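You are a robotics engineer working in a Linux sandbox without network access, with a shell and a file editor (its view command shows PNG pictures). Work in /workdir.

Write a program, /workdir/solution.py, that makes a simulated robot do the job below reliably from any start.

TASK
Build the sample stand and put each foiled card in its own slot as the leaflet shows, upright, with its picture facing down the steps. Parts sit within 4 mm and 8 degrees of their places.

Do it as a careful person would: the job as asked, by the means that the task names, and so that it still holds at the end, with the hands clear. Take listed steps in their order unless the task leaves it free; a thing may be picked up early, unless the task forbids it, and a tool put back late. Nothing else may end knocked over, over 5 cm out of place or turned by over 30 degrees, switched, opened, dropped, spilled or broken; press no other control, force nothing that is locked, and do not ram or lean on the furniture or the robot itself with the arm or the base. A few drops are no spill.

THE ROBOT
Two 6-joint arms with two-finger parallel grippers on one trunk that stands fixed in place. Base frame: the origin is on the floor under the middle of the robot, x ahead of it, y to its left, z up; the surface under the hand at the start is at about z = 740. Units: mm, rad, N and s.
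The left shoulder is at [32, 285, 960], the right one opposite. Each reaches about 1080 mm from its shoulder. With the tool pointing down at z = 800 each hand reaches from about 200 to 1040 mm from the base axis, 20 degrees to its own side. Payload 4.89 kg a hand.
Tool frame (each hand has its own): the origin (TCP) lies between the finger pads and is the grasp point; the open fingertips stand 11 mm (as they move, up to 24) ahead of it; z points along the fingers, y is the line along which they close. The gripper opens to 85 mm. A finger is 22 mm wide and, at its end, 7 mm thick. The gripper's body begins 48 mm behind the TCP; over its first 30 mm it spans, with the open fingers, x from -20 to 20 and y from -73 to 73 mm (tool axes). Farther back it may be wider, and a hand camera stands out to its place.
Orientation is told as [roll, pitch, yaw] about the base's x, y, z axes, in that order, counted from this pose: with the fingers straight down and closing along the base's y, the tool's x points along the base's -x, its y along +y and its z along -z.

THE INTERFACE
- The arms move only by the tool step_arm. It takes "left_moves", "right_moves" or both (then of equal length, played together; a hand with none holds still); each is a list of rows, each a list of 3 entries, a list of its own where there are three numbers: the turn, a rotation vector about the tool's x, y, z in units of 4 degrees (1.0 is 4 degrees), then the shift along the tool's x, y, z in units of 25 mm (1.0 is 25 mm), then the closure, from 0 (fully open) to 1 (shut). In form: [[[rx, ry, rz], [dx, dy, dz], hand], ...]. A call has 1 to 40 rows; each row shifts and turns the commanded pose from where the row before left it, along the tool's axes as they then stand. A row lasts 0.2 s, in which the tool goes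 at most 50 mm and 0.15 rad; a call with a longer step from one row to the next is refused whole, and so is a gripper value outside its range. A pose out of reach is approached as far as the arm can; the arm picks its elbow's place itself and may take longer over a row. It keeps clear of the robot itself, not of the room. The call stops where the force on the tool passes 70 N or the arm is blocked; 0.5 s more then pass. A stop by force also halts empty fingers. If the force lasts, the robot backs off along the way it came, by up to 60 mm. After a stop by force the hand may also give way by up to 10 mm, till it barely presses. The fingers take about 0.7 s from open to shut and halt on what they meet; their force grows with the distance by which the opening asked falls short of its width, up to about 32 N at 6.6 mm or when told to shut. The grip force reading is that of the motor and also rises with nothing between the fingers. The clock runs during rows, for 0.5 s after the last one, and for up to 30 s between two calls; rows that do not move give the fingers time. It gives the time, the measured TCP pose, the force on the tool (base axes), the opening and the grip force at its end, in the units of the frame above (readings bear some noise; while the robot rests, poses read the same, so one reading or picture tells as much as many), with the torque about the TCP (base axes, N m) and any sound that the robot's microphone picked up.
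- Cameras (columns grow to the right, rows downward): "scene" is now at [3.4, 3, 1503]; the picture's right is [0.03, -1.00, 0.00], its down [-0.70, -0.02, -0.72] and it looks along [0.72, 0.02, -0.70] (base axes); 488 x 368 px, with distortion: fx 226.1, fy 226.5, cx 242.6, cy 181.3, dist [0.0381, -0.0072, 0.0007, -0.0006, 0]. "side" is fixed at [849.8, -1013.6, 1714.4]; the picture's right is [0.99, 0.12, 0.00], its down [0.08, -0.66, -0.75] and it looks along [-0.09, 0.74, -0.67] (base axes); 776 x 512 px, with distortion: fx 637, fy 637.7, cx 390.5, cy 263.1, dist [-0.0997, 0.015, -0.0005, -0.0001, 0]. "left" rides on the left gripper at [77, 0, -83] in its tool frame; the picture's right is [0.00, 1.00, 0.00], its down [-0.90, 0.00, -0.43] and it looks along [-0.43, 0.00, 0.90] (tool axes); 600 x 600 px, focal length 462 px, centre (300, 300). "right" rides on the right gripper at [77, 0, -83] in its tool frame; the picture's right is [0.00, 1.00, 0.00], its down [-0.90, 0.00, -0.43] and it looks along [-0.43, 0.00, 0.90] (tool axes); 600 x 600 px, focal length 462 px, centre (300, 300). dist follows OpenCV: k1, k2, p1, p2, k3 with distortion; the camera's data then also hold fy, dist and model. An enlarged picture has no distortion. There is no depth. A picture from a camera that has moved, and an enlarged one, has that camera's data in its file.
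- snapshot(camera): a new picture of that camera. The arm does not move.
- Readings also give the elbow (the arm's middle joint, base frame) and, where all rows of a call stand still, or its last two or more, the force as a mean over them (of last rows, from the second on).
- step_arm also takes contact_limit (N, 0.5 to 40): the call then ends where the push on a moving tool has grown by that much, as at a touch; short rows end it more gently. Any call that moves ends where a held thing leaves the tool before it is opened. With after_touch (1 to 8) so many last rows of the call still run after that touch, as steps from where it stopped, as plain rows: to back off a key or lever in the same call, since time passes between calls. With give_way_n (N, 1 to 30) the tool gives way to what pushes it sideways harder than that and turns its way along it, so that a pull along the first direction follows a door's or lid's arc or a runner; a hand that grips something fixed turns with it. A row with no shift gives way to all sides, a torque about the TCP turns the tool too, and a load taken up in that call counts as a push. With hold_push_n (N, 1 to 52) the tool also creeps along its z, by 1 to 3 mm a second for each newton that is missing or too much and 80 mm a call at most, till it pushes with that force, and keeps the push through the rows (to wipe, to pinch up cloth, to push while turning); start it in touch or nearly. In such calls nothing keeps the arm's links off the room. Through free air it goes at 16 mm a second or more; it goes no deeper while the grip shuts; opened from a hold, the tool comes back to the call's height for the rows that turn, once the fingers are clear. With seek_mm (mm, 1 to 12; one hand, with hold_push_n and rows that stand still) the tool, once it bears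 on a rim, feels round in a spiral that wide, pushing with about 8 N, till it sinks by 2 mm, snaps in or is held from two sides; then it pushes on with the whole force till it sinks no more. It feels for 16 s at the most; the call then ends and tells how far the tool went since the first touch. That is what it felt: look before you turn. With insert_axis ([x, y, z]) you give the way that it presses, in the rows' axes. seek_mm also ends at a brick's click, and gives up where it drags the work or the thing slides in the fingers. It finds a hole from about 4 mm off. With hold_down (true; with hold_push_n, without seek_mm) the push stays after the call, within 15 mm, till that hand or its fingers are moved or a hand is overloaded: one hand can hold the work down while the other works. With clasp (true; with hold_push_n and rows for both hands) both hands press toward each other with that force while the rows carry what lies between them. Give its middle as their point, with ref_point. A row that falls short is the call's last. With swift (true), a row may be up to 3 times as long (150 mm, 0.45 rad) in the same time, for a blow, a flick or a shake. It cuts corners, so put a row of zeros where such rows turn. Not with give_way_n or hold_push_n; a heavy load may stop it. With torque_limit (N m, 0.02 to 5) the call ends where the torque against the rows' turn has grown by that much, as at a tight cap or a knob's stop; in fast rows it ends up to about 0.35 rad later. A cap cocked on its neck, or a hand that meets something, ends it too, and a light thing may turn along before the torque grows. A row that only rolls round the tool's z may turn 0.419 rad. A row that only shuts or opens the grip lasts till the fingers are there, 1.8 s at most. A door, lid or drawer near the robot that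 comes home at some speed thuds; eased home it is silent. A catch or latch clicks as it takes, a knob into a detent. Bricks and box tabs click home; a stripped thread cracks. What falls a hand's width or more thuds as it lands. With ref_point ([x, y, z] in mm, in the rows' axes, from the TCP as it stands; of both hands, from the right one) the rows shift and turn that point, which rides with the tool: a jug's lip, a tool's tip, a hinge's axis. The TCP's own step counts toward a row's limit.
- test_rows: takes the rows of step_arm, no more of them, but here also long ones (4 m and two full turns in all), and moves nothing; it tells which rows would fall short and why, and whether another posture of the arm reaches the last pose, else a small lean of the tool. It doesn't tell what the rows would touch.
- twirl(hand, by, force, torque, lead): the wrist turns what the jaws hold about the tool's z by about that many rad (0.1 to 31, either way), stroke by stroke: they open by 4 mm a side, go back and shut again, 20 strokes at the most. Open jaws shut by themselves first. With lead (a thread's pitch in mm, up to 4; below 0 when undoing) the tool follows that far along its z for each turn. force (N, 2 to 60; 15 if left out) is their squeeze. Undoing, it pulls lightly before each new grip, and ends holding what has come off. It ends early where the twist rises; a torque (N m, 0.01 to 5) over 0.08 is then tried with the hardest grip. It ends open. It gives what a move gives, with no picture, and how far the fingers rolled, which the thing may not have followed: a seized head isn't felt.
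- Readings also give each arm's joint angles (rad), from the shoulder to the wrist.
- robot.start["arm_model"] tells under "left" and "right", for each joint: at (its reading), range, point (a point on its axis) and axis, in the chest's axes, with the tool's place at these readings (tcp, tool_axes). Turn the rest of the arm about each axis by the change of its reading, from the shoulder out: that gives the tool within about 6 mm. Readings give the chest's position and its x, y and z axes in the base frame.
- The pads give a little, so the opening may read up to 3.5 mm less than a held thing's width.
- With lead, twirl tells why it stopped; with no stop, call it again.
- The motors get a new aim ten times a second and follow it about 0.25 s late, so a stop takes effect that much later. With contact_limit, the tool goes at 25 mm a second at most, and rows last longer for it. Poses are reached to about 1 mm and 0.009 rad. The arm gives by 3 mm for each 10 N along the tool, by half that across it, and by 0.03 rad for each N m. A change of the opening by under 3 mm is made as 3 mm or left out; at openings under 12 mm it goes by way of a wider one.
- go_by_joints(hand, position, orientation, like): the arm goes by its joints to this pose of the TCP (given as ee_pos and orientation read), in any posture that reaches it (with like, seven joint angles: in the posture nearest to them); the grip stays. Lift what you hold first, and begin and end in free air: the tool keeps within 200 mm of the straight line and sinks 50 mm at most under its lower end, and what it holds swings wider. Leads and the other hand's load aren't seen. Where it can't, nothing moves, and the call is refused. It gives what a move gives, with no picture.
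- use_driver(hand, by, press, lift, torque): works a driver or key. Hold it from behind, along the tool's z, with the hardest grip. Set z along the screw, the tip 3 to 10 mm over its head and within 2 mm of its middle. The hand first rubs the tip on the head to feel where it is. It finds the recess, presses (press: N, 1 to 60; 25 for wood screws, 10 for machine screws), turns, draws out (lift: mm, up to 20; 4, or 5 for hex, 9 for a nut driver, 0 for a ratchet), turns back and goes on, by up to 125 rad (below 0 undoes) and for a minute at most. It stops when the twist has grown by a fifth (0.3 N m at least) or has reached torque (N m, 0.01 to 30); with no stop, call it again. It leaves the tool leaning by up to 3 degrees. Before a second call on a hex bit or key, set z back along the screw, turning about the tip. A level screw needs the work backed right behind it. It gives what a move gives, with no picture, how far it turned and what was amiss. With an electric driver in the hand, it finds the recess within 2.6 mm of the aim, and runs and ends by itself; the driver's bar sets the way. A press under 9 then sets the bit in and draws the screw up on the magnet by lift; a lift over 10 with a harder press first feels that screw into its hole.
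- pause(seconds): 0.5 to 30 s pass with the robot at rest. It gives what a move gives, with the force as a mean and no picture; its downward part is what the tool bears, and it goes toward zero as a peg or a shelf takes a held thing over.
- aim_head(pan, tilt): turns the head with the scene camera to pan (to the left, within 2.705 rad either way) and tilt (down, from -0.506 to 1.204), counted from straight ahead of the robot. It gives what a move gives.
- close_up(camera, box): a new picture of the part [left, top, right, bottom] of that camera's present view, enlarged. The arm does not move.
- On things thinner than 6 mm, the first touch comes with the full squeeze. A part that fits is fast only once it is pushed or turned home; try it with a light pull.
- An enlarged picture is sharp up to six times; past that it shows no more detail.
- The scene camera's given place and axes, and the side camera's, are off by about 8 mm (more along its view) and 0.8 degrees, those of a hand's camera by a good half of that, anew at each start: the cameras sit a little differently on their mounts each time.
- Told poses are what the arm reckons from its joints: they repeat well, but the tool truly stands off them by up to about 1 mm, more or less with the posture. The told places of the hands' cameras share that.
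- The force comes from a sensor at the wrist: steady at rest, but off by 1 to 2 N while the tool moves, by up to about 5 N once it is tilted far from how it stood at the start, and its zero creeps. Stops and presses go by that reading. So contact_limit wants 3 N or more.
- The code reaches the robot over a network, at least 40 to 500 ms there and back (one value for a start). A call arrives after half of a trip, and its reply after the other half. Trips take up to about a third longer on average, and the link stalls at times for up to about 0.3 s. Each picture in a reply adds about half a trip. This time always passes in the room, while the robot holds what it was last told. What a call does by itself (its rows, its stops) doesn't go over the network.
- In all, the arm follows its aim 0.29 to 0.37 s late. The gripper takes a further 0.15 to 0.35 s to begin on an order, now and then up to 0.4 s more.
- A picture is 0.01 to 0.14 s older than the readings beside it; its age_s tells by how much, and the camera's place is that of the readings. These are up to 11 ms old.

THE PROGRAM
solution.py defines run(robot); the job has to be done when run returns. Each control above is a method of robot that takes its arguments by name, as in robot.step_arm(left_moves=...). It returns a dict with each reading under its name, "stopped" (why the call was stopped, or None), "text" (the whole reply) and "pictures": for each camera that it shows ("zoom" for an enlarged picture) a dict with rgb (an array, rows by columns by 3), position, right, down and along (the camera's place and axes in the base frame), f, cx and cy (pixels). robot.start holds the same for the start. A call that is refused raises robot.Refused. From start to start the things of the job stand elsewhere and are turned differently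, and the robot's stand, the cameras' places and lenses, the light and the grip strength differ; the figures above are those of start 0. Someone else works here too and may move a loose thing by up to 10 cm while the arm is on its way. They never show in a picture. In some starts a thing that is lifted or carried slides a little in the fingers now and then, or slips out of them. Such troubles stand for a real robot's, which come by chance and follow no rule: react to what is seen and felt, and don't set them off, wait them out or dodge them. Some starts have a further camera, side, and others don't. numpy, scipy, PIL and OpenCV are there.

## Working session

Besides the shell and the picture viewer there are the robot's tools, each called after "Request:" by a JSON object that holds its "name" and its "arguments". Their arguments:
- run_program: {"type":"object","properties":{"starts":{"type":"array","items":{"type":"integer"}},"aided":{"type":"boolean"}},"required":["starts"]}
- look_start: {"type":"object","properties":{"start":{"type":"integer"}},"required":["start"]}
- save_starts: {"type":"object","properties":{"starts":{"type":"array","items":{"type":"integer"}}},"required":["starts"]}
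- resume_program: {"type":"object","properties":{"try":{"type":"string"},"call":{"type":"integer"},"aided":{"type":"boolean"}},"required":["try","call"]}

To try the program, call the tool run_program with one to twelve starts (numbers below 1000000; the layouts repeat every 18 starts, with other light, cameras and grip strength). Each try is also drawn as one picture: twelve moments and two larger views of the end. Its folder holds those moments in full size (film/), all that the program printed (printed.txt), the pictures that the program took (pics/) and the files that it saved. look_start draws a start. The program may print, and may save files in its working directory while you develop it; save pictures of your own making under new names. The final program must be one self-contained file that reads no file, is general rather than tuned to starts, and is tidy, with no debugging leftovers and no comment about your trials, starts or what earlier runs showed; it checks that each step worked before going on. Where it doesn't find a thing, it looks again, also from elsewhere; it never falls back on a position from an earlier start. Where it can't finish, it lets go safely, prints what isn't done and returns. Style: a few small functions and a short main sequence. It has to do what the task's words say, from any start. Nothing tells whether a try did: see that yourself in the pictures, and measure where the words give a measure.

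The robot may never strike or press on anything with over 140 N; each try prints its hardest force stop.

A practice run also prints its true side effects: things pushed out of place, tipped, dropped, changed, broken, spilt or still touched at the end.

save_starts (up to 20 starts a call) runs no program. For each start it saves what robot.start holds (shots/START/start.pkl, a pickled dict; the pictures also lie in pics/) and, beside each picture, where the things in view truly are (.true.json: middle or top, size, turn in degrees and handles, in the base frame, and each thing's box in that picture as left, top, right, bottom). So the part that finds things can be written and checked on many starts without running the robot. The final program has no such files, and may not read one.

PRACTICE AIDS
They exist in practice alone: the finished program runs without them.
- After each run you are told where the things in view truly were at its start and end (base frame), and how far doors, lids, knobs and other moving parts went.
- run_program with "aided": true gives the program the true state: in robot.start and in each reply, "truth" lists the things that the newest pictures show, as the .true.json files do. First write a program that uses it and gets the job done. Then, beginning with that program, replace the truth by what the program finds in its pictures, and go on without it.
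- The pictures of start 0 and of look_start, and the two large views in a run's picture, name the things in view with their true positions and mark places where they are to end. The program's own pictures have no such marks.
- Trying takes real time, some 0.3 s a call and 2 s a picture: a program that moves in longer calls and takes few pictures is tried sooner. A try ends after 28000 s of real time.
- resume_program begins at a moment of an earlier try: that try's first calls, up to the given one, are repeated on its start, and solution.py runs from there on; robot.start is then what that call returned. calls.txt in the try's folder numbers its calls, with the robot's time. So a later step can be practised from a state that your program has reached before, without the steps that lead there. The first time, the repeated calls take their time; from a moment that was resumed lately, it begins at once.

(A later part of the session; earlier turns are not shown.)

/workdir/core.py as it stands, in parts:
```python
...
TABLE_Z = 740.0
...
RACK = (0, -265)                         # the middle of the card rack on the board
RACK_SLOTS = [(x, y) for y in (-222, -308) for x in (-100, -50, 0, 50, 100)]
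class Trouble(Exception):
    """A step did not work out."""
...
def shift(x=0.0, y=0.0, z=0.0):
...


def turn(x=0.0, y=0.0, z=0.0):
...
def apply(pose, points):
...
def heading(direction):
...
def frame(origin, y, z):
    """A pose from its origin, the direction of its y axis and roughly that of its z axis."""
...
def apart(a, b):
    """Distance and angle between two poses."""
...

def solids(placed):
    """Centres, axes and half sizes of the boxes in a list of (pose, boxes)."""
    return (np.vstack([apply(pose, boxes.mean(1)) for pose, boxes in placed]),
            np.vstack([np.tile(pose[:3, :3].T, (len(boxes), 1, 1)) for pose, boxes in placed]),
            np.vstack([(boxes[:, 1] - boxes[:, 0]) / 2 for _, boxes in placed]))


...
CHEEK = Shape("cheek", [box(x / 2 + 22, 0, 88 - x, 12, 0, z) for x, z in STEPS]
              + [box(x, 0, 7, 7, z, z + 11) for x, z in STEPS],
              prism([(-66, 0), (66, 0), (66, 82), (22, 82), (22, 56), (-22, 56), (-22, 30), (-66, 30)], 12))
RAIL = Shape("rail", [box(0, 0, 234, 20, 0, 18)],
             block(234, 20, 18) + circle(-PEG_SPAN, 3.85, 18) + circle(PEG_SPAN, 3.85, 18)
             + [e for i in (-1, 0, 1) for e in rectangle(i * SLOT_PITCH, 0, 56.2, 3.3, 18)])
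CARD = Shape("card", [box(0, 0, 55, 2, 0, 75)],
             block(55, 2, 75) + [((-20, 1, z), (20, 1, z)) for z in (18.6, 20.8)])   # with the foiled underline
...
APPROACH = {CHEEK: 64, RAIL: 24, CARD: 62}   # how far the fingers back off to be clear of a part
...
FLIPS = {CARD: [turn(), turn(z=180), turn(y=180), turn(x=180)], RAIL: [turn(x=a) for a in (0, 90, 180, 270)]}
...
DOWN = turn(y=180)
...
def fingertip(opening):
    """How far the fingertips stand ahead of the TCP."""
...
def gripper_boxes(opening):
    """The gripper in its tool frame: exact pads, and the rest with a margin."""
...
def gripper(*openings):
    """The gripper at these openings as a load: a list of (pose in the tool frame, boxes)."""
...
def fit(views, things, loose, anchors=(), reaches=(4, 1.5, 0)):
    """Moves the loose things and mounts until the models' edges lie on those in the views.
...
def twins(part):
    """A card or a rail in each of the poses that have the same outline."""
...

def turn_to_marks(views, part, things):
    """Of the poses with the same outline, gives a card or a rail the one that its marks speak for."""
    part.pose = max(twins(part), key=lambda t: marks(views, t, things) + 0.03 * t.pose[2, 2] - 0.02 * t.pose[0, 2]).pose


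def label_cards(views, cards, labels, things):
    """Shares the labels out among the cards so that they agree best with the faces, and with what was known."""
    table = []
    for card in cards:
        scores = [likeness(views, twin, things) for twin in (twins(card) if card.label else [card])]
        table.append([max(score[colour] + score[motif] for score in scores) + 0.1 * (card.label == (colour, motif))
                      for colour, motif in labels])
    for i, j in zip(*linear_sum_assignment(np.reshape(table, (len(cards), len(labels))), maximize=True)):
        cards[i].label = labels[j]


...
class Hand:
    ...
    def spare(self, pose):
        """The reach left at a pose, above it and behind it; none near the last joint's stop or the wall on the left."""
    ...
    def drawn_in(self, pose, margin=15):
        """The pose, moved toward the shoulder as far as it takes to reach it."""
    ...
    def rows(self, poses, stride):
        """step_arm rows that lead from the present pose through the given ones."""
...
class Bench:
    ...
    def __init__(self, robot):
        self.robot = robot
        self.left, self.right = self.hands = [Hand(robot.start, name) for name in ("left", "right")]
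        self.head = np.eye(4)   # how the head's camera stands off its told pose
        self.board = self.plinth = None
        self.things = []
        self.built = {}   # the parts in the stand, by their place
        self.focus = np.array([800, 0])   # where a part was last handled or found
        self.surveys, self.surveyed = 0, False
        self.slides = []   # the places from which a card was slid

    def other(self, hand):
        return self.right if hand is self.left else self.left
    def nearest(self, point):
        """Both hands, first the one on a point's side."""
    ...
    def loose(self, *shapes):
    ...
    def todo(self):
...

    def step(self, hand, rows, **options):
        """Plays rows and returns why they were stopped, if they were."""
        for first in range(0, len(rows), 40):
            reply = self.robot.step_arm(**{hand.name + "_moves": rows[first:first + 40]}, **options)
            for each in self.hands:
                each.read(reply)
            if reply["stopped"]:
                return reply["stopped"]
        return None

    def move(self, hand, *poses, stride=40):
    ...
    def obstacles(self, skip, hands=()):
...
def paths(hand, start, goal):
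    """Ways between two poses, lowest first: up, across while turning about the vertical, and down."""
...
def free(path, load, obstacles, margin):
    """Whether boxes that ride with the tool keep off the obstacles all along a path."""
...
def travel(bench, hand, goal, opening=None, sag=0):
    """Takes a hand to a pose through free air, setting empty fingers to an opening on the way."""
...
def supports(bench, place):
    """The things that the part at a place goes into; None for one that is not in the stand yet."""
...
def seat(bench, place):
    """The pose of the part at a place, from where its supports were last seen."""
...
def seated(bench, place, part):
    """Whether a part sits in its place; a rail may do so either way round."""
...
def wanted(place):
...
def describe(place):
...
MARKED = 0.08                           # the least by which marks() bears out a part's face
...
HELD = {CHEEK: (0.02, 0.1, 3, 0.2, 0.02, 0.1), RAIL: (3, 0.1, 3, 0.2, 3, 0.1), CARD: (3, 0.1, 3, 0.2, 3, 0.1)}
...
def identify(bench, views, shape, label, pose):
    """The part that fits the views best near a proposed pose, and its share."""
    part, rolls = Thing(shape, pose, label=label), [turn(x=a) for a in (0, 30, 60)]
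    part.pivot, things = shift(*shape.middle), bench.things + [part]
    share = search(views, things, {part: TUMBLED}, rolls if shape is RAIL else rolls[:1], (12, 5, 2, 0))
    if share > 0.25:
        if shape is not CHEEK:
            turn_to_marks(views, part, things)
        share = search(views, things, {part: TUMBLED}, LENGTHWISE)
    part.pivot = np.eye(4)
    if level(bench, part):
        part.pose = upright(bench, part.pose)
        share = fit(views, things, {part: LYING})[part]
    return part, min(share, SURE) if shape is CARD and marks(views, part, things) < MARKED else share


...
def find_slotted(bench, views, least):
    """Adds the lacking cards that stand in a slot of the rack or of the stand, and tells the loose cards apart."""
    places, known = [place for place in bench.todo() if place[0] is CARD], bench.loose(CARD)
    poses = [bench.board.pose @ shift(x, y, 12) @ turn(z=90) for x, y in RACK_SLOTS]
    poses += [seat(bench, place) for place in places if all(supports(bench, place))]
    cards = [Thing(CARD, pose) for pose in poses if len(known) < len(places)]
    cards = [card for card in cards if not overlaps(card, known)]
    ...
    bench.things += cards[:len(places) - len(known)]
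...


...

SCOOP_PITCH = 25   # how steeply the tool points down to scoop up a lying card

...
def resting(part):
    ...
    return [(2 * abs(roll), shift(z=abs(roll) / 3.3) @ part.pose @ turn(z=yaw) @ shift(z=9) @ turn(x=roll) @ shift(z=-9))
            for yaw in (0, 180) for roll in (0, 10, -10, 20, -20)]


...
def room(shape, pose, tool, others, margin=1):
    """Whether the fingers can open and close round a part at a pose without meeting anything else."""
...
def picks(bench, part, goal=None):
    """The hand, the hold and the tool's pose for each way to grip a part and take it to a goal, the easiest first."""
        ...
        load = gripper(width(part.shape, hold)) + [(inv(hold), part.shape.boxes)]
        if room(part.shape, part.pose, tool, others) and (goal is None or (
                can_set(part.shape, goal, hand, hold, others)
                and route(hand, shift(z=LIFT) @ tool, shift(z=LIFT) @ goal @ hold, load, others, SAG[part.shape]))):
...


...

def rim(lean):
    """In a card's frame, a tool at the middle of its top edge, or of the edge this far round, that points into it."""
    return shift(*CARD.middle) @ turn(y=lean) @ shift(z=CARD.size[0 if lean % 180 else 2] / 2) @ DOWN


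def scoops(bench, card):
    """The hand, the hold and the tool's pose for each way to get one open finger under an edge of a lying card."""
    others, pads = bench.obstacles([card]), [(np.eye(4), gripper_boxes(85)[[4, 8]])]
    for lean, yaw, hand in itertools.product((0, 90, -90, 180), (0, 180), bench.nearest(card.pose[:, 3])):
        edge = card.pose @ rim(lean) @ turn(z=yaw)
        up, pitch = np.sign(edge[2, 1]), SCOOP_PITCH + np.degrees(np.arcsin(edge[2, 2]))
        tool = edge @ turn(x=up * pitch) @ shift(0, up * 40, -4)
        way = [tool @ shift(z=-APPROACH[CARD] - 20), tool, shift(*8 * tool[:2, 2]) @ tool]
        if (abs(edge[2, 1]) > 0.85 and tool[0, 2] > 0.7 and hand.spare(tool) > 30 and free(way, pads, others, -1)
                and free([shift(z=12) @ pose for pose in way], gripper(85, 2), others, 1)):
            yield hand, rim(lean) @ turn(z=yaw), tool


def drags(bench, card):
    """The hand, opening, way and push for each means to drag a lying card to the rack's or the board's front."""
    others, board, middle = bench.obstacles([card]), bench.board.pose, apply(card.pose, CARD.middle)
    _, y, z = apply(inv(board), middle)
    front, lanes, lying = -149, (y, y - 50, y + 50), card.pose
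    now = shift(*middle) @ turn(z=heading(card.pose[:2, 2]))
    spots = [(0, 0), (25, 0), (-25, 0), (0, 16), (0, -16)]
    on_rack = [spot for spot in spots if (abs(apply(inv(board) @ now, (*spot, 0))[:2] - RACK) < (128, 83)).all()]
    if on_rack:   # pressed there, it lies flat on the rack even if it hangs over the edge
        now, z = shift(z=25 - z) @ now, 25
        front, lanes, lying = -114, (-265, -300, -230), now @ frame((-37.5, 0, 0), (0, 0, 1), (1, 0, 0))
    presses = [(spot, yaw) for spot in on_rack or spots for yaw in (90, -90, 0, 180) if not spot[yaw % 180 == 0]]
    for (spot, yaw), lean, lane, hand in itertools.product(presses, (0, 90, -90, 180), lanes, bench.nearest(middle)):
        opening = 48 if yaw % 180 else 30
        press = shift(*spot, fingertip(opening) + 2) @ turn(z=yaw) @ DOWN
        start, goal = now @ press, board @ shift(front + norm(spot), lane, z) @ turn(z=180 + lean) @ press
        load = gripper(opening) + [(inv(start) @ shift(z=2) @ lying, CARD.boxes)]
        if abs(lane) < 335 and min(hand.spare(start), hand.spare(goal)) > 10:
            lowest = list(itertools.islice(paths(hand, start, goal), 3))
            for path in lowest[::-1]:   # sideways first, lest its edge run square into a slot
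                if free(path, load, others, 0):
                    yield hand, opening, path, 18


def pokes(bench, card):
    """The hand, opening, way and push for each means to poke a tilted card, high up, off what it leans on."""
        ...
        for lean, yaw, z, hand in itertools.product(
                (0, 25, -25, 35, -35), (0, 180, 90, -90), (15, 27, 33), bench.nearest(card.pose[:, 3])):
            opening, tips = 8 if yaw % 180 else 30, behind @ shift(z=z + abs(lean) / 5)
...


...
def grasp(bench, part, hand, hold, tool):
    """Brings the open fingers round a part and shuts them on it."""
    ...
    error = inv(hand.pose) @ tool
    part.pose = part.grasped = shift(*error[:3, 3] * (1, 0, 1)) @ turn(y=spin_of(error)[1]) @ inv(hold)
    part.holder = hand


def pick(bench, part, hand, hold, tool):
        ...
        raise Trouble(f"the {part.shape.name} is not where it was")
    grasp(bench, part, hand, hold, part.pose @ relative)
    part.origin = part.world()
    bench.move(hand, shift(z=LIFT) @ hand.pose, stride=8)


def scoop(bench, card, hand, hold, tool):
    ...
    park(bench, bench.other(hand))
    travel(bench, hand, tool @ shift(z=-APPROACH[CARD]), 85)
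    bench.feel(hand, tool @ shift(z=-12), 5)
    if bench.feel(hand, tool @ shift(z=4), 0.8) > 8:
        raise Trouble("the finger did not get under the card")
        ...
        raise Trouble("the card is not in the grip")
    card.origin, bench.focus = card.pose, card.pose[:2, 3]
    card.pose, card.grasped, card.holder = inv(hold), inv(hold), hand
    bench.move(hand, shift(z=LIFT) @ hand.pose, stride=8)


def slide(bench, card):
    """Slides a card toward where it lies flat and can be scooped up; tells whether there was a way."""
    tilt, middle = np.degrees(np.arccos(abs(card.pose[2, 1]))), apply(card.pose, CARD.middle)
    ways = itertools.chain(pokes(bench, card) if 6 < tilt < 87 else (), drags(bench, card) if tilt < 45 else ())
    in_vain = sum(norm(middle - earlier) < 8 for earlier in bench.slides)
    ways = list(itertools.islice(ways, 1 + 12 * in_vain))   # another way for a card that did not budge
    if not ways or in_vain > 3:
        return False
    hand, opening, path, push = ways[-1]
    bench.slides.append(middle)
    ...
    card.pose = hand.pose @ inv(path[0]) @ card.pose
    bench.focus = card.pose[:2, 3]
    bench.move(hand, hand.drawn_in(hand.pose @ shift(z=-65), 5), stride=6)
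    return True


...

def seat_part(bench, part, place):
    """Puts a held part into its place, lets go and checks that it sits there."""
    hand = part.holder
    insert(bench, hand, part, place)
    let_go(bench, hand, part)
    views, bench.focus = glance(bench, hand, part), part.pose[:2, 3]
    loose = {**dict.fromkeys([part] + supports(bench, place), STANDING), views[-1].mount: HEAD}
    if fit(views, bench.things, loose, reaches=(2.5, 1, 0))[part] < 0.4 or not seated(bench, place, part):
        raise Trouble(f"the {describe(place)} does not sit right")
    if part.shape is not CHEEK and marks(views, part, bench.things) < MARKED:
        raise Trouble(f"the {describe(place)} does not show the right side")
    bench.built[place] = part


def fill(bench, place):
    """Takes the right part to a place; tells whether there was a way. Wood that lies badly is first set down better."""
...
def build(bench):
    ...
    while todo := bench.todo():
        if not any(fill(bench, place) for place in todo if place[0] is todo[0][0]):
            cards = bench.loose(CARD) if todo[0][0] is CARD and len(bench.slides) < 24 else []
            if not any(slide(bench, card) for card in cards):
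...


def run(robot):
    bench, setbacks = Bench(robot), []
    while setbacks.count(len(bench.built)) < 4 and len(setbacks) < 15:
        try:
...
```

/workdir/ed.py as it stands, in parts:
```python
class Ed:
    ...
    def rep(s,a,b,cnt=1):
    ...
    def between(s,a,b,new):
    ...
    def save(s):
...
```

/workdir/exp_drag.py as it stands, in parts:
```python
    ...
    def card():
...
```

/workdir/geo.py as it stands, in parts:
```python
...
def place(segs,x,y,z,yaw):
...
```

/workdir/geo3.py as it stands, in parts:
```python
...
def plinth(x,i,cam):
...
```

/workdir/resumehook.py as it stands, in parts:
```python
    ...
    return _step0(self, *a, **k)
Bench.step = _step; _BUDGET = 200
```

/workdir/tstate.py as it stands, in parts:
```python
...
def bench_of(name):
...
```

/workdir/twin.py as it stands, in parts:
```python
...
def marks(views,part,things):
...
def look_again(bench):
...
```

```bash
cd /workdir && grep -H "search.*rail\*" runs/0[2-4]*/printed.txt | awk '{for(i=1;i<=NF;i++) if($i=="rail*") print $(i+1), $0}' | sort -n | head -40 | cut -c1-170; grep -h "search.*rail\*" runs/0[2-4]*/printed.txt | wc -l; grep -n -B8 -A3 "Setback: the rail is not seen" runs/048_start4016/printed.txt | cut -c1-200 | head -60
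```

```text
0.32 runs/037_start4011/printed.txt:   #81 search(3 views) rail* 0.32 d=0.72 -0.00 0.47 0.00 -0.65 0.00
0.40 runs/037_start4011/printed.txt:   #81 search(3 views) rail* 0.40 d=2.18 -0.03 -8.07 -2.38 -0.44 -0.94
0.41 runs/024_start3014/printed.txt:   #154 search(2 views) rail* 0.41 d=-10.46 0.00 -5.24 0.00 0.78 -0.00
0.48 runs/048_start4022/printed.txt:   #205 search(2 views) rail* 0.48 d=-10.06 0.00 -3.70 0.00 2.78 -0.00
0.49 runs/048_start4016/printed.txt:   #125 search(2 views) rail* 0.49 d=-0.16 0.00 0.34 0.00 0.03 -0.00
0.50 runs/037_start4004/printed.txt:   #81 search(2 views) rail* 0.50 d=4.99 -0.00 2.12 -0.00 8.98 -0.00
0.50 runs/037_start4011/printed.txt:   #87 search(2 views) rail* 0.50 d=-8.57 -0.00 -2.37 -0.00 1.37 -0.00
0.52 runs/024_start3017/printed.txt:   #172 search(2 views) rail* 0.52 d=0.36 -0.00 -1.36 0.00 0.52 0.00
0.52 runs/024_start3017/printed.txt:   #176 search(2 views) rail* 0.52 d=0.90 0.00 -1.75 0.00 0.37 0.00
0.52 runs/048_start4016/printed.txt:   #172 search(2 views) rail* 0.52 d=-0.01 0.00 0.53 0.00 0.06 -0.01
0.53 runs/024_start3020/printed.txt:   #162 search(2 views) rail* 0.53 d=0.40 -0.00 -7.25 0.00 -2.99 0.00
0.55 runs/048_start4016/printed.txt:   #125 search(2 views) rail* 0.55 d=-0.45 0.05 0.32 -0.20 0.11 -0.18
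0.56 runs/037_start4007/printed.txt:   #124 search(2 views) rail* 0.56 d=-1.01 -0.00 -1.10 0.00 0.74 0.00
0.58 runs/024_start3017/printed.txt:   #126 search(2 views) rail* 0.58 d=0.10 0.00 -0.58 0.00 0.67 0.00
0.58 runs/024_start3017/printed.txt:   #130 search(2 views) rail* 0.58 d=0.59 0.00 -1.31 0.00 0.76 0.00
0.58 runs/037_start4010/printed.txt:   #127 search(2 views) rail* 0.58 d=0.13 -0.00 -7.56 0.00 -2.84 0.00
0.58 runs/048_start4016/printed.txt:   #172 search(2 views) rail* 0.58 d=-0.29 -0.02 0.56 0.14 0.15 -0.22
0.58 runs/048_start4016/printed.txt:   #219 search(2 views) rail* 0.58 d=-0.24 0.00 0.43 0.00 0.13 -0.01
0.59 runs/037_start4011/printed.txt:   #87 search(2 views) rail* 0.59 d=-7.11 -0.27 -1.03 -0.56 -0.57 -0.33
0.60 runs/048_start4016/printed.txt:   #219 search(2 views) rail* 0.60 d=-0.35 -0.04 0.44 0.51 0.13 -0.14
0.62 runs/048_start4016/printed.txt:   #266 search(2 views) rail* 0.62 d=-0.31 -0.00 0.42 -0.00 0.20 -0.00
0.68 runs/037_start4009/printed.txt:   #177 search(2 views) rail* 0.68 d=0.28 -0.00 0.21 -0.00 0.01 0.01
0.68 runs/037_start4010/printed.txt:   #173 search(2 views) rail* 0.68 d=-0.12 -0.00 0.42 -0.00 0.04 0.00
0.68 runs/039_start4019/printed.txt:   #129 search(2 views) rail* 0.68 d=-0.35 0.00 1.26 0.00 0.03 0.00
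0.69 runs/039_start4019/printed.txt:   #106 search(2 views) rail* 0.69 d=-0.06 0.00 0.04 -0.00 0.30 0.01
0.69 runs/048_start4023/printed.txt:   #156 search(2 views) rail* 0.69 d=-0.42 -0.00 1.21 0.00 0.32 -0.00
0.70 runs/023_start2021/printed.txt:   #38 search(3 views) rail* 0.70 d=-2.04 -0.00 0.91 0.00 0.04 0.00
0.70 runs/024_start3014/printed.txt:   #201 search(2 views) rail* 0.70 d=-1.78 -0.00 1.29 0.00 0.04 0.01
0.70 runs/037_start4006/printed.txt:   #107 search(2 views) rail* 0.70 d=-0.53 0.00 0.16 -0.00 0.23 -0.01
0.70 runs/037_start4009/printed.txt:   #155 search(2 views) rail* 0.70 d=-0.61 0.00 1.19 -0.00 -0.13 -0.01
0.70 runs/048_start4016/printed.txt:   #176 search(2 views) rail* 0.70 d=0.35 0.00 0.33 0.00 0.00 -0.01
0.71 runs/037_start4001/printed.txt:   #153 search(2 views) rail* 0.71 d=-0.41 -0.00 -0.05 0.00 0.18 -0.00
0.71 runs/037_start4007/printed.txt:   #124 search(2 views) rail* 0.71 d=-1.12 -0.37 -1.94 3.27 0.11 0.96
0.71 runs/037_start4008/printed.txt:   #124 search(2 views) rail* 0.71 d=0.72 0.00 -0.28 -0.00 0.18 0.01
0.72 runs/037_start4010/printed.txt:   #127 search(2 views) rail* 0.72 d=-0.56 -0.37 -5.53 1.72 -3.71 0.29
0.72 runs/037_start4011/printed.txt:   #174 search(2 views) rail* 0.72 d=-0.61 -0.00 0.56 -0.00 -0.04 -0.01
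0.74 runs/037_start4002/printed.txt:   #128 search(2 views) rail* 0.74 d=0.56 0.00 0.14 -0.00 -0.01 -0.00
0.75 runs/024_start3008/printed.txt:   #102 search(2 views) rail* 0.75 d=-0.05 -0.00 0.26 0.00 -0.06 -0.01
0.75 runs/037_start4001/printed.txt:   #93 search(2 views) rail* 0.75 d=-0.42 -0.00 0.24 0.00 0.25 0.00
0.75 runs/037_start4009/printed.txt:   #189 search(2 views) rail* 0.75 d=0.21 -0.00 0.15 -0.00 0.05 0.01
137
120-   SEATED rail of step 2 True 0.86 mm 0.30 deg [863.21 -47.04 824.69]
121-PLAN rail None [853.03 240.8  751.97] left tool z [ 0.71  0.   -0.71] x [-0.71 -0.   -0.71] tips [-0.  0. 10.] dir [-0.71  0.   -0.71] spare 264
122-   #118 search(1 views) rail 0.83 d=-0.02 0.04 -0.90 0.02 -0.08 -0.10
123-   #120 feel went [ 16.9   0.1 -16.7] left 0.13 F [-2.5, 0.7, 3.6] T [0.01, 0.17, -0.02] 
124-   #121 grip 0 -> 20.0  22.3 N  F [-2.8, 0.8, 3.3]
125-   #125 fit(2 views) cheek 0.94 d=-0.20 0.16 -0.02 -0.00 -0.04 -0.03 | cheek 0.94 d=0.04 0.18 0.02 -0.10 -0.04 -0.09 | cam 0.00 d=0.04 -0.01 0.01 0.00 0.05 0.00
126-   #125 search(2 views) rail* 0.49 d=-0.16 0.00 0.34 0.00 0.03 -0.00
127-   #125 search(2 views) rail* 0.55 d=-0.45 0.05 0.32 -0.20 0.11 -0.18
128:Setback: the rail is not seen in the fingers.
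129-   #129 search(2 views) rail* 0.76 d=0.06 0.00 0.05 0.00 0.14 -0.01
130-   #130 feel went [  0.   -0.2 -28.1] left 0.22 F [-2.4, 0.7, 2.8] T [0.02, 0.18, 0.0] miss -0.08 | 0.34 0.37
131-   #131 feel went [ 0.2  1.1 -4. ] left 0.22 F [-1.6, 0.7, 2.8] T [0.02, 0.24, -0.01] miss -0.01 | -0.12 -0.29
--
151-AGAIN lacking [] built 4
152-PLAN rail None [851.82 241.52 751.33] left tool z [ 0.71  0.   -0.71] x [-0.71  0.   -0.71] tips [-0.  0. 10.] dir [-0.71  0.   -0.71] spare 265
153-   #165 search(1 views) rail 0.85 d=0.11 0.35 -0.29 -0.00 0.20 -0.01
154-   #167 feel went [ 17.5   1.5 -16.7] left 0.79 F [-2.1, 0.8, 3.5] T [-0.01, 0.2, -0.03] 
155-   #168 grip 0 -> 20.0  22.6 N  F [-2.4, 0.1, 4.1]
156-   #172 fit(2 views) cheek 0.97 d=0.03 0.19 0.00 0.05 0.01 -0.17 | cheek 0.93 d=0.01 -0.02 0.01 -0.02 -0.02 0.02 | cam 0.00 d=0.02 0.01 0.01 -0.03 0.03 -0.00
157-   #172 search(2 views) rail* 0.52 d=-0.01 0.00 0.53 0.00 0.06 -0.01
158-   #172 search(2 views) rail* 0.58 d=-0.29 -0.02 0.56 0.14 0.15 -0.22
159:Setback: the rail is not seen in the fingers.
160-   #176 search(2 views) rail* 0.70 d=0.35 0.00 0.33 0.00 0.00 -0.01
161-   #177 feel went [ -0.9  -0.1 -27.8] left 0.24 F [-1.9, 0.5, 2.8] T [0.05, 0.21, 0.01] miss 0.17 | -0.14 -0.14
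162-   #178 feel went [ 0.1  0.1 -3.7] left 0.33 F [-2.3, 0.4, 2.8] T [0.07, 0.18, 0.03] miss 0.07 | -0.24 -0.24
--
182-AGAIN lacking [] built 4
183-PLAN rail None [851.39 242.1  751.48] left tool z [ 0.71  0.   -0.71] x [-0.71 -0.   -0.71] tips [-0.  0. 10.] dir [-0.71  0.   -0.71] spare 265
184-   #212 search(1 views) rail 0.86 d=-0.02 0.11 -0.33 -0.00 0.19 -0.04
185-   #214 feel went [ 18.    0.7 -17.3] left 0.84 F [-2.6, 1.2, 3.4] T [-0.04, 0.15, -0.08] 
186-   #215 grip 0 -> 20.0  22.8 N  F [-2.2, 1.2, 3.9]
187-   #219 fit(2 views) cheek 0.98 d=-0.06 0.10 -0.01 0.04 0.00 -0.10 | cheek 0.94 d=0.06 0.06 0.02 0.02 -0.04 -0.02 | cam 0.00 d=0.02 0.01 0.01 -0.02 0.03 -0.00
188-   #219 search(2 views) rail* 0.58 d=-0.24 0.00 0.43 0.00 0.13 -0.01
189-   #219 search(2 views) rail* 0.60 d=-0.35 -0.04 0.44 0.51 0.13 -0.14
190:Setback: the rail is not seen in the fingers.
191-   #223 search(2 views) rail* 0.77 d=0.04 0.00 0.24 0.00 0.02 -0.01
192-   #224 feel went [  0.6  -0.9 -28.5] left 0.79 F [-2.6, 0.8, 3.1] T [0.01, 0.15, -0.02] miss -0.93 | 0.27 -0.07
193-   #225 feel went [-1.3  0.  -2.2] left 0.85 F [-2.6, 0.5, 3.0] T [0.05, 0.16, 0.01] miss 0.36 | 0.31 -0.16
```

```bash
cd /workdir && cat ed.py && cat > e1.py <<'E'
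from ed import Ed
e=Ed()
# twin check after seating
e.rep('''    if fit(views, bench.things, loose, reaches=(2.5, 1, 0))[part] < 0.4 or not seated(bench, place, part):
        raise Trouble(f"the {describe(place)} does not sit right")
    if part.shape is not CHEEK and marks(views, part, bench.things) < MARKED:
        raise Trouble(f"the {describe(place)} does not show the right side")
''','''    share = fit(views, bench.things, loose, reaches=(2.5, 1, 0))[part]
    turn_to_marks(views, part, bench.things)
    if share < 0.4 or not seated(bench, place, part):
        raise Trouble(f"the {describe(place)} does not sit right")
    if part.shape is not CHEEK and marks(views, part, bench.things) < MARKED:
        raise Trouble(f"the {describe(place)} does not show the right side")
''')
e.between('def turn_to_marks','def label_cards','''def rack_slots(board):
    return [board.pose @ shift(x, y, 12) @ turn(z=90) for x, y in RACK_SLOTS]


def turn_to_marks(views, part, things):
    """Of the poses with the same outline, gives a part the one that its marks speak for; in the rack, cards face front."""
    def likelihood(twin):
        racked = any(alike(twin.pose, slot, 6) for slot in rack_slots(things[0]))
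        return marks(views, twin, things) + 0.3 * racked + 0.03 * twin.pose[2, 2] - 0.02 * twin.pose[0, 2]

    if part.shape in FLIPS:
        part.pose = max(twins(part), key=likelihood).pose


''')
e.rep('''def solids(placed):''','''def alike(a, b, distance):
    """Whether two poses are within this distance and turned about the same way."""
    return np.less(apart(a, b), (distance, 20)).all()


def solids(placed):''')
e.rep('''        if shape is not CHEEK:
            turn_to_marks(views, part, things)
''','''        turn_to_marks(views, part, things)
''')
e.rep('''    poses = [bench.board.pose @ shift(x, y, 12) @ turn(z=90) for x, y in RACK_SLOTS]
    poses += [seat(bench, place) for place in places if all(supports(bench, place))]
''','''    poses = rack_slots(bench.board) + [seat(bench, place) for place in places if all(supports(bench, place))]
''')
# rail seen in the fingers
e.rep('''        part.pose = part.grasped
    return False
''','''        part.pose = part.grasped
    return fit(views, bench.things, {part: HELD[part.shape]}, reaches=(1, 0))[part] > 0.45   # or just as it was gripped
''')
e.rep('for roll in (0, 10, -10, 20, -20)]','for roll in range(-40, 41, 10)]')
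# failed grips
e.rep('''        self.slides = []   # the places from which a card was slid
''','''        self.slides = []   # the places from which a card was slid
        self.misses = []   # the part's label and the tool's pose for each grip that failed
''')
e.rep('''    def step(self, hand, rows, **options):''','''    def missed(self, tool):
        return any(alike(tool, earlier, 12) for _, earlier in self.misses)

    def step(self, hand, rows, **options):''')
e.rep('''        if room(part.shape, part.pose, tool, others) and (goal is None or (
''','''        if not bench.missed(tool) and room(part.shape, part.pose, tool, others) and (goal is None or (
''')
e.rep('''    grasp(bench, part, hand, hold, part.pose @ relative)
''','''    bench.misses.append((part.label, tool))   # until the grip holds
    grasp(bench, part, hand, hold, part.pose @ relative)
    bench.misses.pop()
''')
e.rep('''    travel(bench, hand, tool @ shift(z=-APPROACH[CARD]), 85)
''','''    travel(bench, hand, tool @ shift(z=-APPROACH[CARD]), 85)
    bench.misses.append((card.label, tool))   # until the grip holds
''')
e.rep('''    card.origin, bench.focus = card.pose, card.pose[:2, 3]
''','''    bench.misses.pop()
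    card.origin, bench.focus = card.pose, card.pose[:2, 3]
''')
e.rep('''        if not any(fill(bench, place) for place in todo if place[0] is todo[0][0]):
''','''        missed = Counter(label for label, _ in bench.misses)
        places = sorted((place for place in todo if place[0] is todo[0][0]), key=lambda place: missed[wanted(place)])
        if not any(fill(bench, place) for place in places):
''')
e.rep('setbacks.count(len(bench.built)) < 4 and len(setbacks) < 15','setbacks.count(len(bench.built)) < 6 and len(setbacks) < 20')
# scoops at any angle, drags without turning
e.between('def rim(lean)','def pokes','''def rim(lean):
    """In a card's frame, a tool at its edge that points at its middle, from the top or from this far round."""
    middle = shift(*CARD.middle) @ turn(y=lean)
    x, _, z = apply(inv(middle), CARD.points).T
    return middle @ shift(z=z[abs(x) < 11].max()) @ DOWN


def scoops(bench, card):
    """The hand, the hold and the tool's pose for each way to get one open finger under an edge of a lying card."""
    others, pads = bench.obstacles([card]), [(np.eye(4), gripper_boxes(85)[[4, 8]])]
    squarest = sorted(range(0, 360, 15), key=lambda lean: abs((lean + 45) % 90 - 45))
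    for lean, yaw, hand in itertools.product(squarest, (0, 180), bench.nearest(card.pose[:, 3])):
        edge = card.pose @ rim(lean) @ turn(z=yaw)
        up, pitch = np.sign(edge[2, 1]), SCOOP_PITCH + np.degrees(np.arcsin(edge[2, 2]))
        tool = edge @ turn(x=up * pitch) @ shift(0, up * 40, -4)
        way = [tool @ shift(z=-APPROACH[CARD] - 20), tool, shift(*8 * tool[:2, 2]) @ tool]
        if (abs(edge[2, 1]) > 0.85 and tool[0, 2] > 0.7 and hand.spare(tool) > 30 and not bench.missed(tool)
                and free(way, pads, others, -1) and free([shift(z=12) @ pose for pose in way], gripper(85, 2), others, 1)):
            yield hand, rim(lean) @ turn(z=yaw), tool


def drags(bench, card):
    """The hand, opening, way and push for each means to drag a lying card to the rack's or the board's front."""
    others, board, middle = bench.obstacles([card]), bench.board.pose, apply(card.pose, CARD.middle)
    _, y, z = apply(inv(board), middle)
    front, lanes, lying = -149, (y, y - 50, y + 50), card.pose
    now = shift(*middle) @ turn(z=heading(card.pose[:2, 2]))
    spots = [(0, 0), (25, 0), (-25, 0), (0, 16), (0, -16)]
    on_rack = [spot for spot in spots if (abs(apply(inv(board) @ now, (*spot, 0))[:2] - RACK) < (128, 83)).all()]
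    if on_rack:   # pressed there, it lies flat on the rack even if it hangs over the edge
        now, z = shift(z=25 - z) @ now, 25
        front, lanes, lying = -114, (-265, -300, -230), now @ frame((-37.5, 0, 0), (0, 0, 1), (1, 0, 0))
    for spot, yaw, lane, hand in itertools.product(on_rack or spots, (0, 90, -90), lanes, bench.nearest(middle)):
        start = shift(*apply(now, (*spot, fingertip(SHUT) + 2))) @ turn(z=yaw) @ DOWN
        goal = shift(*apply(board, (front + norm(spot), lane, z)) - now[:3, 3]) @ start
        load = gripper(SHUT) + [(inv(start) @ shift(z=2) @ lying, CARD.boxes)]
        if abs(lane) < 335 and min(hand.spare(start), hand.spare(goal)) > 10:
            lowest = list(itertools.islice(paths(hand, start, goal), 3))
            for path in lowest[::-1]:   # sideways first, lest its edge run square into a slot
                if free(path, load, others, 0):
                    yield hand, SHUT, path, 12 if abs(lying[2, 1]) > 0.99 else 4


''')
e.rep('''SCOOP_PITCH = 25 ''','''SHUT = 0.5         # the opening with which the fingertips drag a card
SCOOP_PITCH = 25 ''')
e.rep('''(0, 180, 90, -90), (15, 27, 33), bench''','''(0, 180, 90, -90), (15, 27, 33, spot[2, 3] - board[2, 3] - 5), bench''')
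e.rep('''    ways = itertools.chain(pokes(bench, card) if 6 < tilt < 87 else (), drags(bench, card) if tilt < 45 else ())
''','''    ways = itertools.chain(pokes(bench, card) if 6 < tilt < 87 or aloft(card) else (),
                           drags(bench, card) if tilt < 45 and not aloft(card) else ())
''')
e.rep('''def slide(bench, card):''','''def aloft(card):
    """Whether a card rests higher than it could on the rack or the plinth."""
    return apply(card.pose, CARD.points)[:, 2].min() > TABLE_Z + 40


def slide(bench, card):''')
e.rep('''    bench.focus = card.pose[:2, 3]
    bench.move(hand, hand.drawn_in(hand.pose @ shift(z=-65), 5), stride=6)
''','''    bench.focus = card.pose[:2, 3]
    bench.step(hand, hand.rows([hand.pose @ shift(z=-12)], 4))
    bench.move(hand, hand.drawn_in(hand.pose @ shift(z=-55), 5), stride=12)
''')
e.save()
E
python3 e1.py; cat tw_4016.txt tw_4022.txt tw_4018.txt tw_4024.txt | grep -v -E "AGAIN.*n \[-1\. .*'0\.[2-5].', '0.00'" | cut -c1-170; ls states | grep 048 | tr '\n' ' '
```

```text
class Ed:
    def __init__(s,f='core.py'): s.f=f; s.s=open(f).read()
    def rep(s,a,b,cnt=1):
        assert s.s.count(a)==cnt,(a,s.s.count(a)); s.s=s.s.replace(a,b)
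    def between(s,a,b,new):
        i=s.s.index(a); j=s.s.index(b,i) if b else len(s.s); s.s=s.s[:i]+new+s.s[j:]
    def save(s):
        open(s.f,'w').write(s.s); open('solution.py','w').write(open('core.py').read()+open('devhook.py').read())
STATE before 136 after 163
STATE before 183 after 210
STATE before 230 after 257
302 SEAT ('cream', 'flower') ['0.50', '0.00', '0.03', '0.00']
324 SEAT ('blue', 'star') ['0.42', '0.00', '-0.20', '0.00']
346 SEAT ('black', 'wreath') ['0.53', '0.00', '-0.19', '0.00']
368 SEAT ('black', 'star') ['0.36', '0.00', '-0.20', '0.00']
390 SEAT ('cream', 'wreath') ['0.47', '0.00', '-0.20', '0.00']
412 SEAT ('blue', 'flower') ['0.28', '0.00', '-0.04', '0.00']
434 SEAT ('blue', 'wreath') ['0.44', '0.00', '-0.17', '0.00']
464 AGAIN ('black', 'flower') [ 871.97 -221.05  765.06] n [ 0.02 -0.01 -1.  ] up [-0.03 -1.    0.01] ['0.00', '-0.30', '0.00', '-0.37']
STATE before 445 after 464
494 AGAIN ('blue', 'flower') [ 860.74 -109.87  857.34] n [-1.   -0.   -0.06] up [-0.06 -0.    1.  ] ['0.30', '-0.35', '0.04', '-0.16']
494 AGAIN ('black', 'flower') [ 871.96 -221.16  764.8 ] n [ 0.02 -0.   -1.  ] up [-0.03 -1.    0.  ] ['0.00', '-0.31', '0.00', '-0.31']
STATE before 475 after 494
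516 SEAT ('cream', 'star') ['0.40', '0.00', '-0.23', '0.00']
541 AGAIN ('black', 'flower') [ 764.59 -287.52  764.6 ] n [-0.  0. -1.] up [-0.05 -1.   -0.  ] ['0.00', '-0.18', '0.00', '-0.24']
STATE before 522 after 541
565 AGAIN ('black', 'flower') [ 753.91 -294.22  764.7 ] n [ 0.    0.01 -1.  ] up [-0.31 -0.95 -0.01] ['0.00', '-0.32', '0.00', '-0.30']
STATE before 546 after 565
591 AGAIN ('black', 'flower') [ 748.33 -292.87  764.5 ] n [ 0.  0. -1.] up [-0.72 -0.69 -0.01] ['0.00', '-0.28', '0.00', '-0.25']
STATE before 572 after 591
615 AGAIN ('black', 'flower') [ 749.15 -299.47  764.48] n [ 0.01  0.01 -1.  ] up [-0.64 -0.77 -0.01] ['0.00', '-0.24', '0.00', '-0.24']
STATE before 596 after 615
639 AGAIN ('black', 'flower') [ 754.   -262.31  764.76] n [-0.01  0.   -1.  ] up [-0.15  0.99  0.  ] ['0.00', '-0.41', '0.00', '-0.43']
STATE before 620 after 639
665 AGAIN ('black', 'flower') [ 738.23 -285.23  764.31] n [ 0.01  0.01 -1.  ] up [-0.86  0.51 -0.  ] ['0.00', '-0.21', '0.00', '-0.24']
STATE before 646 after 665
712 SEAT ('black', 'flower') ['0.10', '0.00', '0.25', '0.00']
done
STATE before 117 after 143
STATE before 143 after 169
STATE before 169 after 196
256 SEAT ('cream', 'flower') ['0.49', '0.00', '0.02', '0.00']
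286 AGAIN ('blue', 'wreath') [ 802.52 -247.4   788.79] n [-1.   -0.    0.02] up [0.02 0.   1.  ] ['0.03', '0.00', '-0.20', '0.00']
286 AGAIN ('black', 'wreath') [ 702.43 -247.34  789.56] n [-1.   -0.    0.01] up [0.01 0.   1.  ] ['0.47', '-0.30', '-0.15', '-0.15']
286 AGAIN ('black', 'flower') [ 752.49 -247.27  789.66] n [-1.    0.    0.01] up [0.01 0.   1.  ] ['0.36', '-0.22', '0.03', '-0.25']
STATE before 267 after 286
308 SEAT ('black', 'wreath') ['0.50', '0.00', '-0.18', '0.00']
330 SEAT ('black', 'star') ['0.30', '0.00', '-0.21', '0.00']
352 SEAT ('cream', 'wreath') ['0.51', '0.00', '-0.18', '0.00']
374 SEAT ('blue', 'flower') ['0.35', '0.00', '0.02', '0.00']
159 SEAT ('cream', 'flower') ['0.48', '0.00', '0.02', '0.00']
181 SEAT ('blue', 'star') ['0.37', '0.00', '-0.19', '0.00']
048_start4016_136.pkl 048_start4016_163.pkl 048_start4016_183.pkl 048_start4016_210.pkl 048_start4016_230.pkl 048_start4016_257.pkl 048_start4016_445.pkl 048_start4016_464.pkl 048_start4016_475.pkl 048_start4016_494.pkl 048_start4016_522.pkl 048_start4016_541.pkl 048_start4016_546.pkl 048_start4016_565.pkl 048_start4016_572.pkl 048_start4016_591.pkl 048_start4016_596.pkl 048_start4016_615.pkl 048_start4016_620.pkl 048_start4016_639.pkl 048_start4016_646.pkl 048_start4016_665.pkl 048_start4018_192.pkl 048_start4022_117.pkl 048_start4022_143.pkl 048_start4022_169.pkl 048_start4022_196.pkl 048_start4022_267.pkl 048_start4022_286.pkl 048_start4022_380.pkl cat: tw_4024.txt: No such file or directory
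```

```bash
cd /workdir && cat > e2.py <<'E'
from ed import Ed
e=Ed()
e.rep('''    if not ways or in_vain > 3:
        return False
''','''    if not ways or in_vain > 3 or len(bench.slides) > 24:
        return False
''')
e.rep('''hand.pose @ shift(z=-55), 5), stride=12)
''','''hand.pose @ shift(z=-55), 5), stride=12)
    look_again(bench)
''')
e.rep('''            seat_part(bench, part, place)
            return True
''','''            seat_part(bench, part, place)
            return True
        if part.shape is CARD and aloft(part) and slide(bench, part):   # off the stand, while there is room to
            return True
''')
e.rep('''        if not any(fill(bench, place) for place in places):
            cards = bench.loose(CARD) if todo[0][0] is CARD and len(bench.slides) < 24 else []
            if not any(slide(bench, card) for card in cards):
                raise Trouble(f"the {describe(todo[0])} is not in sight or out of reach")
            look_again(bench)
''','''        cards = bench.loose(CARD) if todo[0][0] is CARD else []
        if not any(fill(bench, place) for place in places) and not any(slide(bench, card) for card in cards):
            raise Trouble(f"the {describe(todo[0])} is not in sight or out of reach")
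''')
e.save()
E
python3 e2.py; cat > topts.py <<'E'
import sys
from tstate import *
for name in sys.argv[1:]:
    b=bench_of(name)
    for r in b.loose(RAIL):
        t0=time.time();o=next(picks(b,r),None);print(name,'rail',apply(r.pose,RAIL.middle).round(),r.pose[:3,2].round(2),o and (round(o[0]),o[1].name,o[3][:3,2].round(2),o[3][:3,1].round(2)),'%.0fs'%(time.time()-t0))
    for c in b.loose(CARD):
        if any(alike(c.pose,s,6) for s in rack_slots(b.board)): continue
        print(name,c.label,apply(c.pose,CARD.middle).round(1),'normal',c.pose[:3,1].round(2),'up',c.pose[:3,2].round(2),'plinth',b.plinth.pose[:3,3].round(),'built',len(b.built),'aloft',aloft(c),'pick',next(picks(b,c),None) is not None)
        for f in (scoops,pokes,drags):
            if f is pokes and abs(c.pose[2,1])>0.9945 and not aloft(c) or f is drags and aloft(c): continue
            t0=time.time();o=list(itertools.islice(f(b,c),2))
            print(' ',f.__name__,'%.0fs'%(time.time()-t0),[(w[0].name,w[1],apply(w[2][0],(0,0,23)).round(),w[2][0][:3,2].round(1),w[2][0][:3,1].round(1),apply(w[2][-1],(0,0,23)).round(),w[3]) if f is not scoops else (w[0].name,w[1][:3,2].round(2),w[2][:3,2].round(2)) for w in o])
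E
python3 topts.py 048_start4022_143 048_start4022_169 048_start4022_196 048_start4016_{464,541,565,591,615,639,665} 2>&1 | sed 's/array//g' | cut -c1-260
```

```text
048_start4022_143 rail [977. 141. 756.] [-0.7  -0.11  0.7 ] (64, 'left', ([ 0.27, -0.06, -0.96]), ([0.96, 0.1 , 0.26])) 6s
048_start4022_169 rail [980. 141. 746.] [-0.5  -0.06  0.86] None 6s
048_start4022_196 rail [978. 141. 757.] [ 0.33 -0.    0.94] (64, 'left', ([ 0.08, -0.67, -0.73]), ([0.99, 0.11, 0.01])) 3s
048_start4016_464 ('black', 'flower') [ 872.  -221.1  765.1] normal [ 0.02 -0.01 -1.  ] up [-0.03 -1.    0.01] plinth [862. -46. 751.] built 12 aloft False pick False
  scoops 0s []
  drags 0s [('right', 0.5, ([ 872., -221.,  766.]), ([ 0.,  0., -1.]), ([0., 1., 0.]), ([ 739., -291.,  766.]), 12), ('right', 0.5, ([ 872., -221.,  766.]), ([ 0.,  0., -1.]), ([0., 1., 0.]), ([ 739., -291.,  766.]), 12)]
048_start4016_541 ('black', 'flower') [ 764.6 -287.5  764.6] normal [-0.  0. -1.] up [-0.05 -1.   -0.  ] plinth [863. -46. 751.] built 13 aloft False pick False
  scoops 0s []
  drags 0s [('right', 0.5, ([ 765., -288.,  766.]), ([ 0.,  0., -1.]), ([0., 1., 0.]), ([ 739., -291.,  766.]), 12), ('right', 0.5, ([ 765., -288.,  766.]), ([ 0.,  0., -1.]), ([0., 1., 0.]), ([ 739., -291.,  766.]), 12)]
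048_start4016_565 ('black', 'flower') [ 753.9 -294.2  764.7] normal [ 0.    0.01 -1.  ] up [-0.31 -0.95 -0.01] plinth [862. -46. 751.] built 13 aloft False pick False
  scoops 0s [('right', ([-0.71,  0.  , -0.71]), ([ 0.81,  0.41, -0.42])), ('right', ([-0.71,  0.  , -0.71]), ([ 0.81,  0.41, -0.42]))]
  drags 0s [('right', 0.5, ([ 754., -294.,  766.]), ([ 0.,  0., -1.]), ([0., 1., 0.]), ([ 739., -291.,  766.]), 12), ('right', 0.5, ([ 754., -294.,  766.]), ([ 0.,  0., -1.]), ([0., 1., 0.]), ([ 739., -291.,  766.]), 12)]
048_start4016_591 ('black', 'flower') [ 748.3 -292.9  764.5] normal [ 0.  0. -1.] up [-0.72 -0.69 -0.01] plinth [862. -46. 751.] built 13 aloft False pick False
  scoops 0s [('right', ([-0.26,  0.  , -0.97]), ([ 0.79,  0.44, -0.42])), ('right', ([-0.26,  0.  , -0.97]), ([ 0.79,  0.44, -0.42]))]
  drags 0s [('right', 0.5, ([ 748., -293.,  766.]), ([ 0.,  0., -1.]), ([0., 1., 0.]), ([ 739., -291.,  766.]), 12), ('right', 0.5, ([ 748., -293.,  766.]), ([ 0.,  0., -1.]), ([0., 1., 0.]), ([ 739., -291.,  766.]), 12)]
048_start4016_615 ('black', 'flower') [ 749.2 -299.5  764.5] normal [ 0.01  0.01 -1.  ] up [-0.64 -0.77 -0.01] plinth [862. -45. 751.] built 13 aloft False pick False
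  scoops 0s [('right', ([-0.5 ,  0.  , -0.87]), ([ 0.85,  0.31, -0.42])), ('right', ([-0.5 ,  0.  , -0.87]), ([ 0.85,  0.31, -0.42]))]
  drags 0s [('right', 0.5, ([ 749., -299.,  766.]), ([ 0.,  0., -1.]), ([0., 1., 0.]), ([ 739., -291.,  766.]), 12), ('right', 0.5, ([ 749., -299.,  766.]), ([ 0.,  0., -1.]), ([0., 1., 0.]), ([ 739., -291.,  766.]), 12)]
048_start4016_639 ('black', 'flower') [ 754.  -262.3  764.8] normal [-0.01  0.   -1.  ] up [-0.15  0.99  0.  ] plinth [862. -46. 751.] built 13 aloft False pick False
  scoops 0s []
  drags 0s [('right', 0.5, ([ 754., -262.,  766.]), ([ 0.,  0., -1.]), ([0., 1., 0.]), ([ 739., -291.,  766.]), 12), ('right', 0.5, ([ 754., -262.,  766.]), ([ 0.,  0., -1.]), ([0., 1., 0.]), ([ 739., -291.,  766.]), 12)]
048_start4016_665 ('black', 'flower') [ 738.2 -285.2  764.3] normal [ 0.01  0.01 -1.  ] up [-0.86  0.51 -0.  ] plinth [863. -45. 751.] built 13 aloft False pick False
  scoops 0s [('right', ([ 0.,  0., -1.]), ([ 0.78, -0.46, -0.42])), ('left', ([ 0.,  0., -1.]), ([ 0.78, -0.46, -0.42]))]
  drags 0s [('right', 0.5, ([ 738., -285.,  766.]), ([ 0.,  0., -1.]), ([0., 1., 0.]), ([ 739., -291.,  766.]), 12), ('right', 0.5, ([ 738., -285.,  766.]), ([ 0.,  0., -1.]), ([0., 1., 0.]), ([ 739., -291.,  766.]), 12)]
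```

```bash
cd /workdir && python3 mkstate.py 048_start4016:464 048_start4016:565 048_start4016:615 048_start4016:541 && sed -i 's/_BUDGET = 200/_BUDGET = 170/' solution.py && sed -n '538,543p;562,567p' runs/048_start4016/calls.txt | cut -c1-100
```

```text
464 t 1009.8 built 12 held []
565 t 1309.9 built 13 held []
615 t 1482.9 built 13 held []
541 t 1225.6 built 13 held []
538 1222.3 s snapshot
539 1225.6 s step_arm
540 1225.8 s close_up
541 1226.0 s close_up
542 1258.2 s step_arm
543 1262.0 s step_arm
562 1306.3 s snapshot
563 1309.9 s step_arm
564 1310.0 s close_up
565 1310.2 s close_up
566 1344.3 s step_arm
567 1348.1 s step_arm
```

Request:
{"name": "resume_program", "arguments": {"try": "048_start4016", "call": 462}}

```text
start 4016: the program ran to its end; ended at 1500 s after 170 calls; force stops 0; side effects: sample black flower is still touched; picture: runs/049_start4016/film.png
truly, at the start (base frame, mm): stepped cheek middle [770.0, 305.0, 798.0], turned -90.0 degrees; stepped cheek middle [936.0, 305.0, 798.0], turned -90.0 degrees; card rail middle [853.0, 240.0, 761.0], turned 0.0 degrees; flower sample middle [803.0, -333.0, 789.0], turned -90.0 degrees; star sample middle [903.0, -247.0, 789.0], turned -90.0 degrees; wreath sample middle [753.0, -247.0, 789.0], turned -90.0 degrees; card rail middle [804.0, 183.0, 761.0], turned -2.0 degrees; star sample middle [853.0, -333.0, 789.0], turned -90.0 degrees; wreath sample middle [953.0, -247.0, 789.0], turned -90.0 degrees; flower sample middle [753.0, -333.0, 789.0], turned -90.0 degrees; card rail middle [853.0, 130.0, 761.0], turned 0.0 degrees; wreath sample middle [853.0, -247.0, 789.0], turned -90.0 degrees; flower sample middle [803.0, -247.0, 789.0], turned -90.0 degrees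; star sample middle [903.0, -333.0, 789.0], turned -90.0 degrees
truly, at the end (base frame, mm): stepped cheek middle [863.0, -150.0, 806.0], turned -90.0 degrees; stepped cheek middle [863.0, 60.0, 806.0], turned -90.0 degrees; card rail middle [906.0, -45.0, 851.0], turned -90.0 degrees; flower sample middle [818.0, 19.0, 833.0], turned -90.0 degrees; star sample middle [818.0, -44.0, 833.0], turned -90.0 degrees; wreath sample middle [818.0, -108.0, 833.0], turned -90.0 degrees; card rail middle [818.0, -45.0, 799.0], turned -90.0 degrees; star sample middle [863.0, 18.0, 859.0], turned -89.0 degrees; wreath sample middle [863.0, -45.0, 859.0], turned -89.0 degrees; flower sample middle [861.0, -109.0, 859.0], turned -90.0 degrees; card rail middle [863.0, -46.0, 825.0], turned 90.0 degrees; wreath sample middle [906.0, 19.0, 885.0], turned -90.0 degrees; flower sample middle [744.0, -288.0, 765.0], turned 4.0 degrees; star sample middle [906.0, -109.0, 885.0], turned -90.0 degrees; work board middle [853.0, -25.0, 752.0], turned -90.0 degrees; stand plinth middle [863.0, -45.0, 761.0], turned -90.0 degrees
, out, a, '->', _p(card.pose @ shift(*CARD.middle)), 'up', card.pose[:3, 2])
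                                                   ~~~~~~^^^^^^^^^^^^^
  File "solution.py", line 1272, in slide
    bench.step(hand, hand.rows([hand.pose @ shift(z=-12)], 4))
    ~~~~~~~~~~^^^^^^^^^^^^^^^^^^^^^^^^^^^^^^^^^^^^^^^^^^^^^^^^
  File "solution.py", line 1659, in _step
    if len(_cur[0].log) > _BUDGET: raise _Budget
                                   ^^^^^^^^^^^^^
<run_path>._Budget




                                                                                                                                                                                                                                                                                                                                                                                                                                                                                                                                                                                                                                                                                                                                                                                                                                                                                                                                                                                                                                                                                                                                                                                                                                                                                                                                                                                                                                                                                                                                                                                                                                                                                                                                                                                                                                                                                                                                                                                                                                                                              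  
cpu 127.3 calls 171
```

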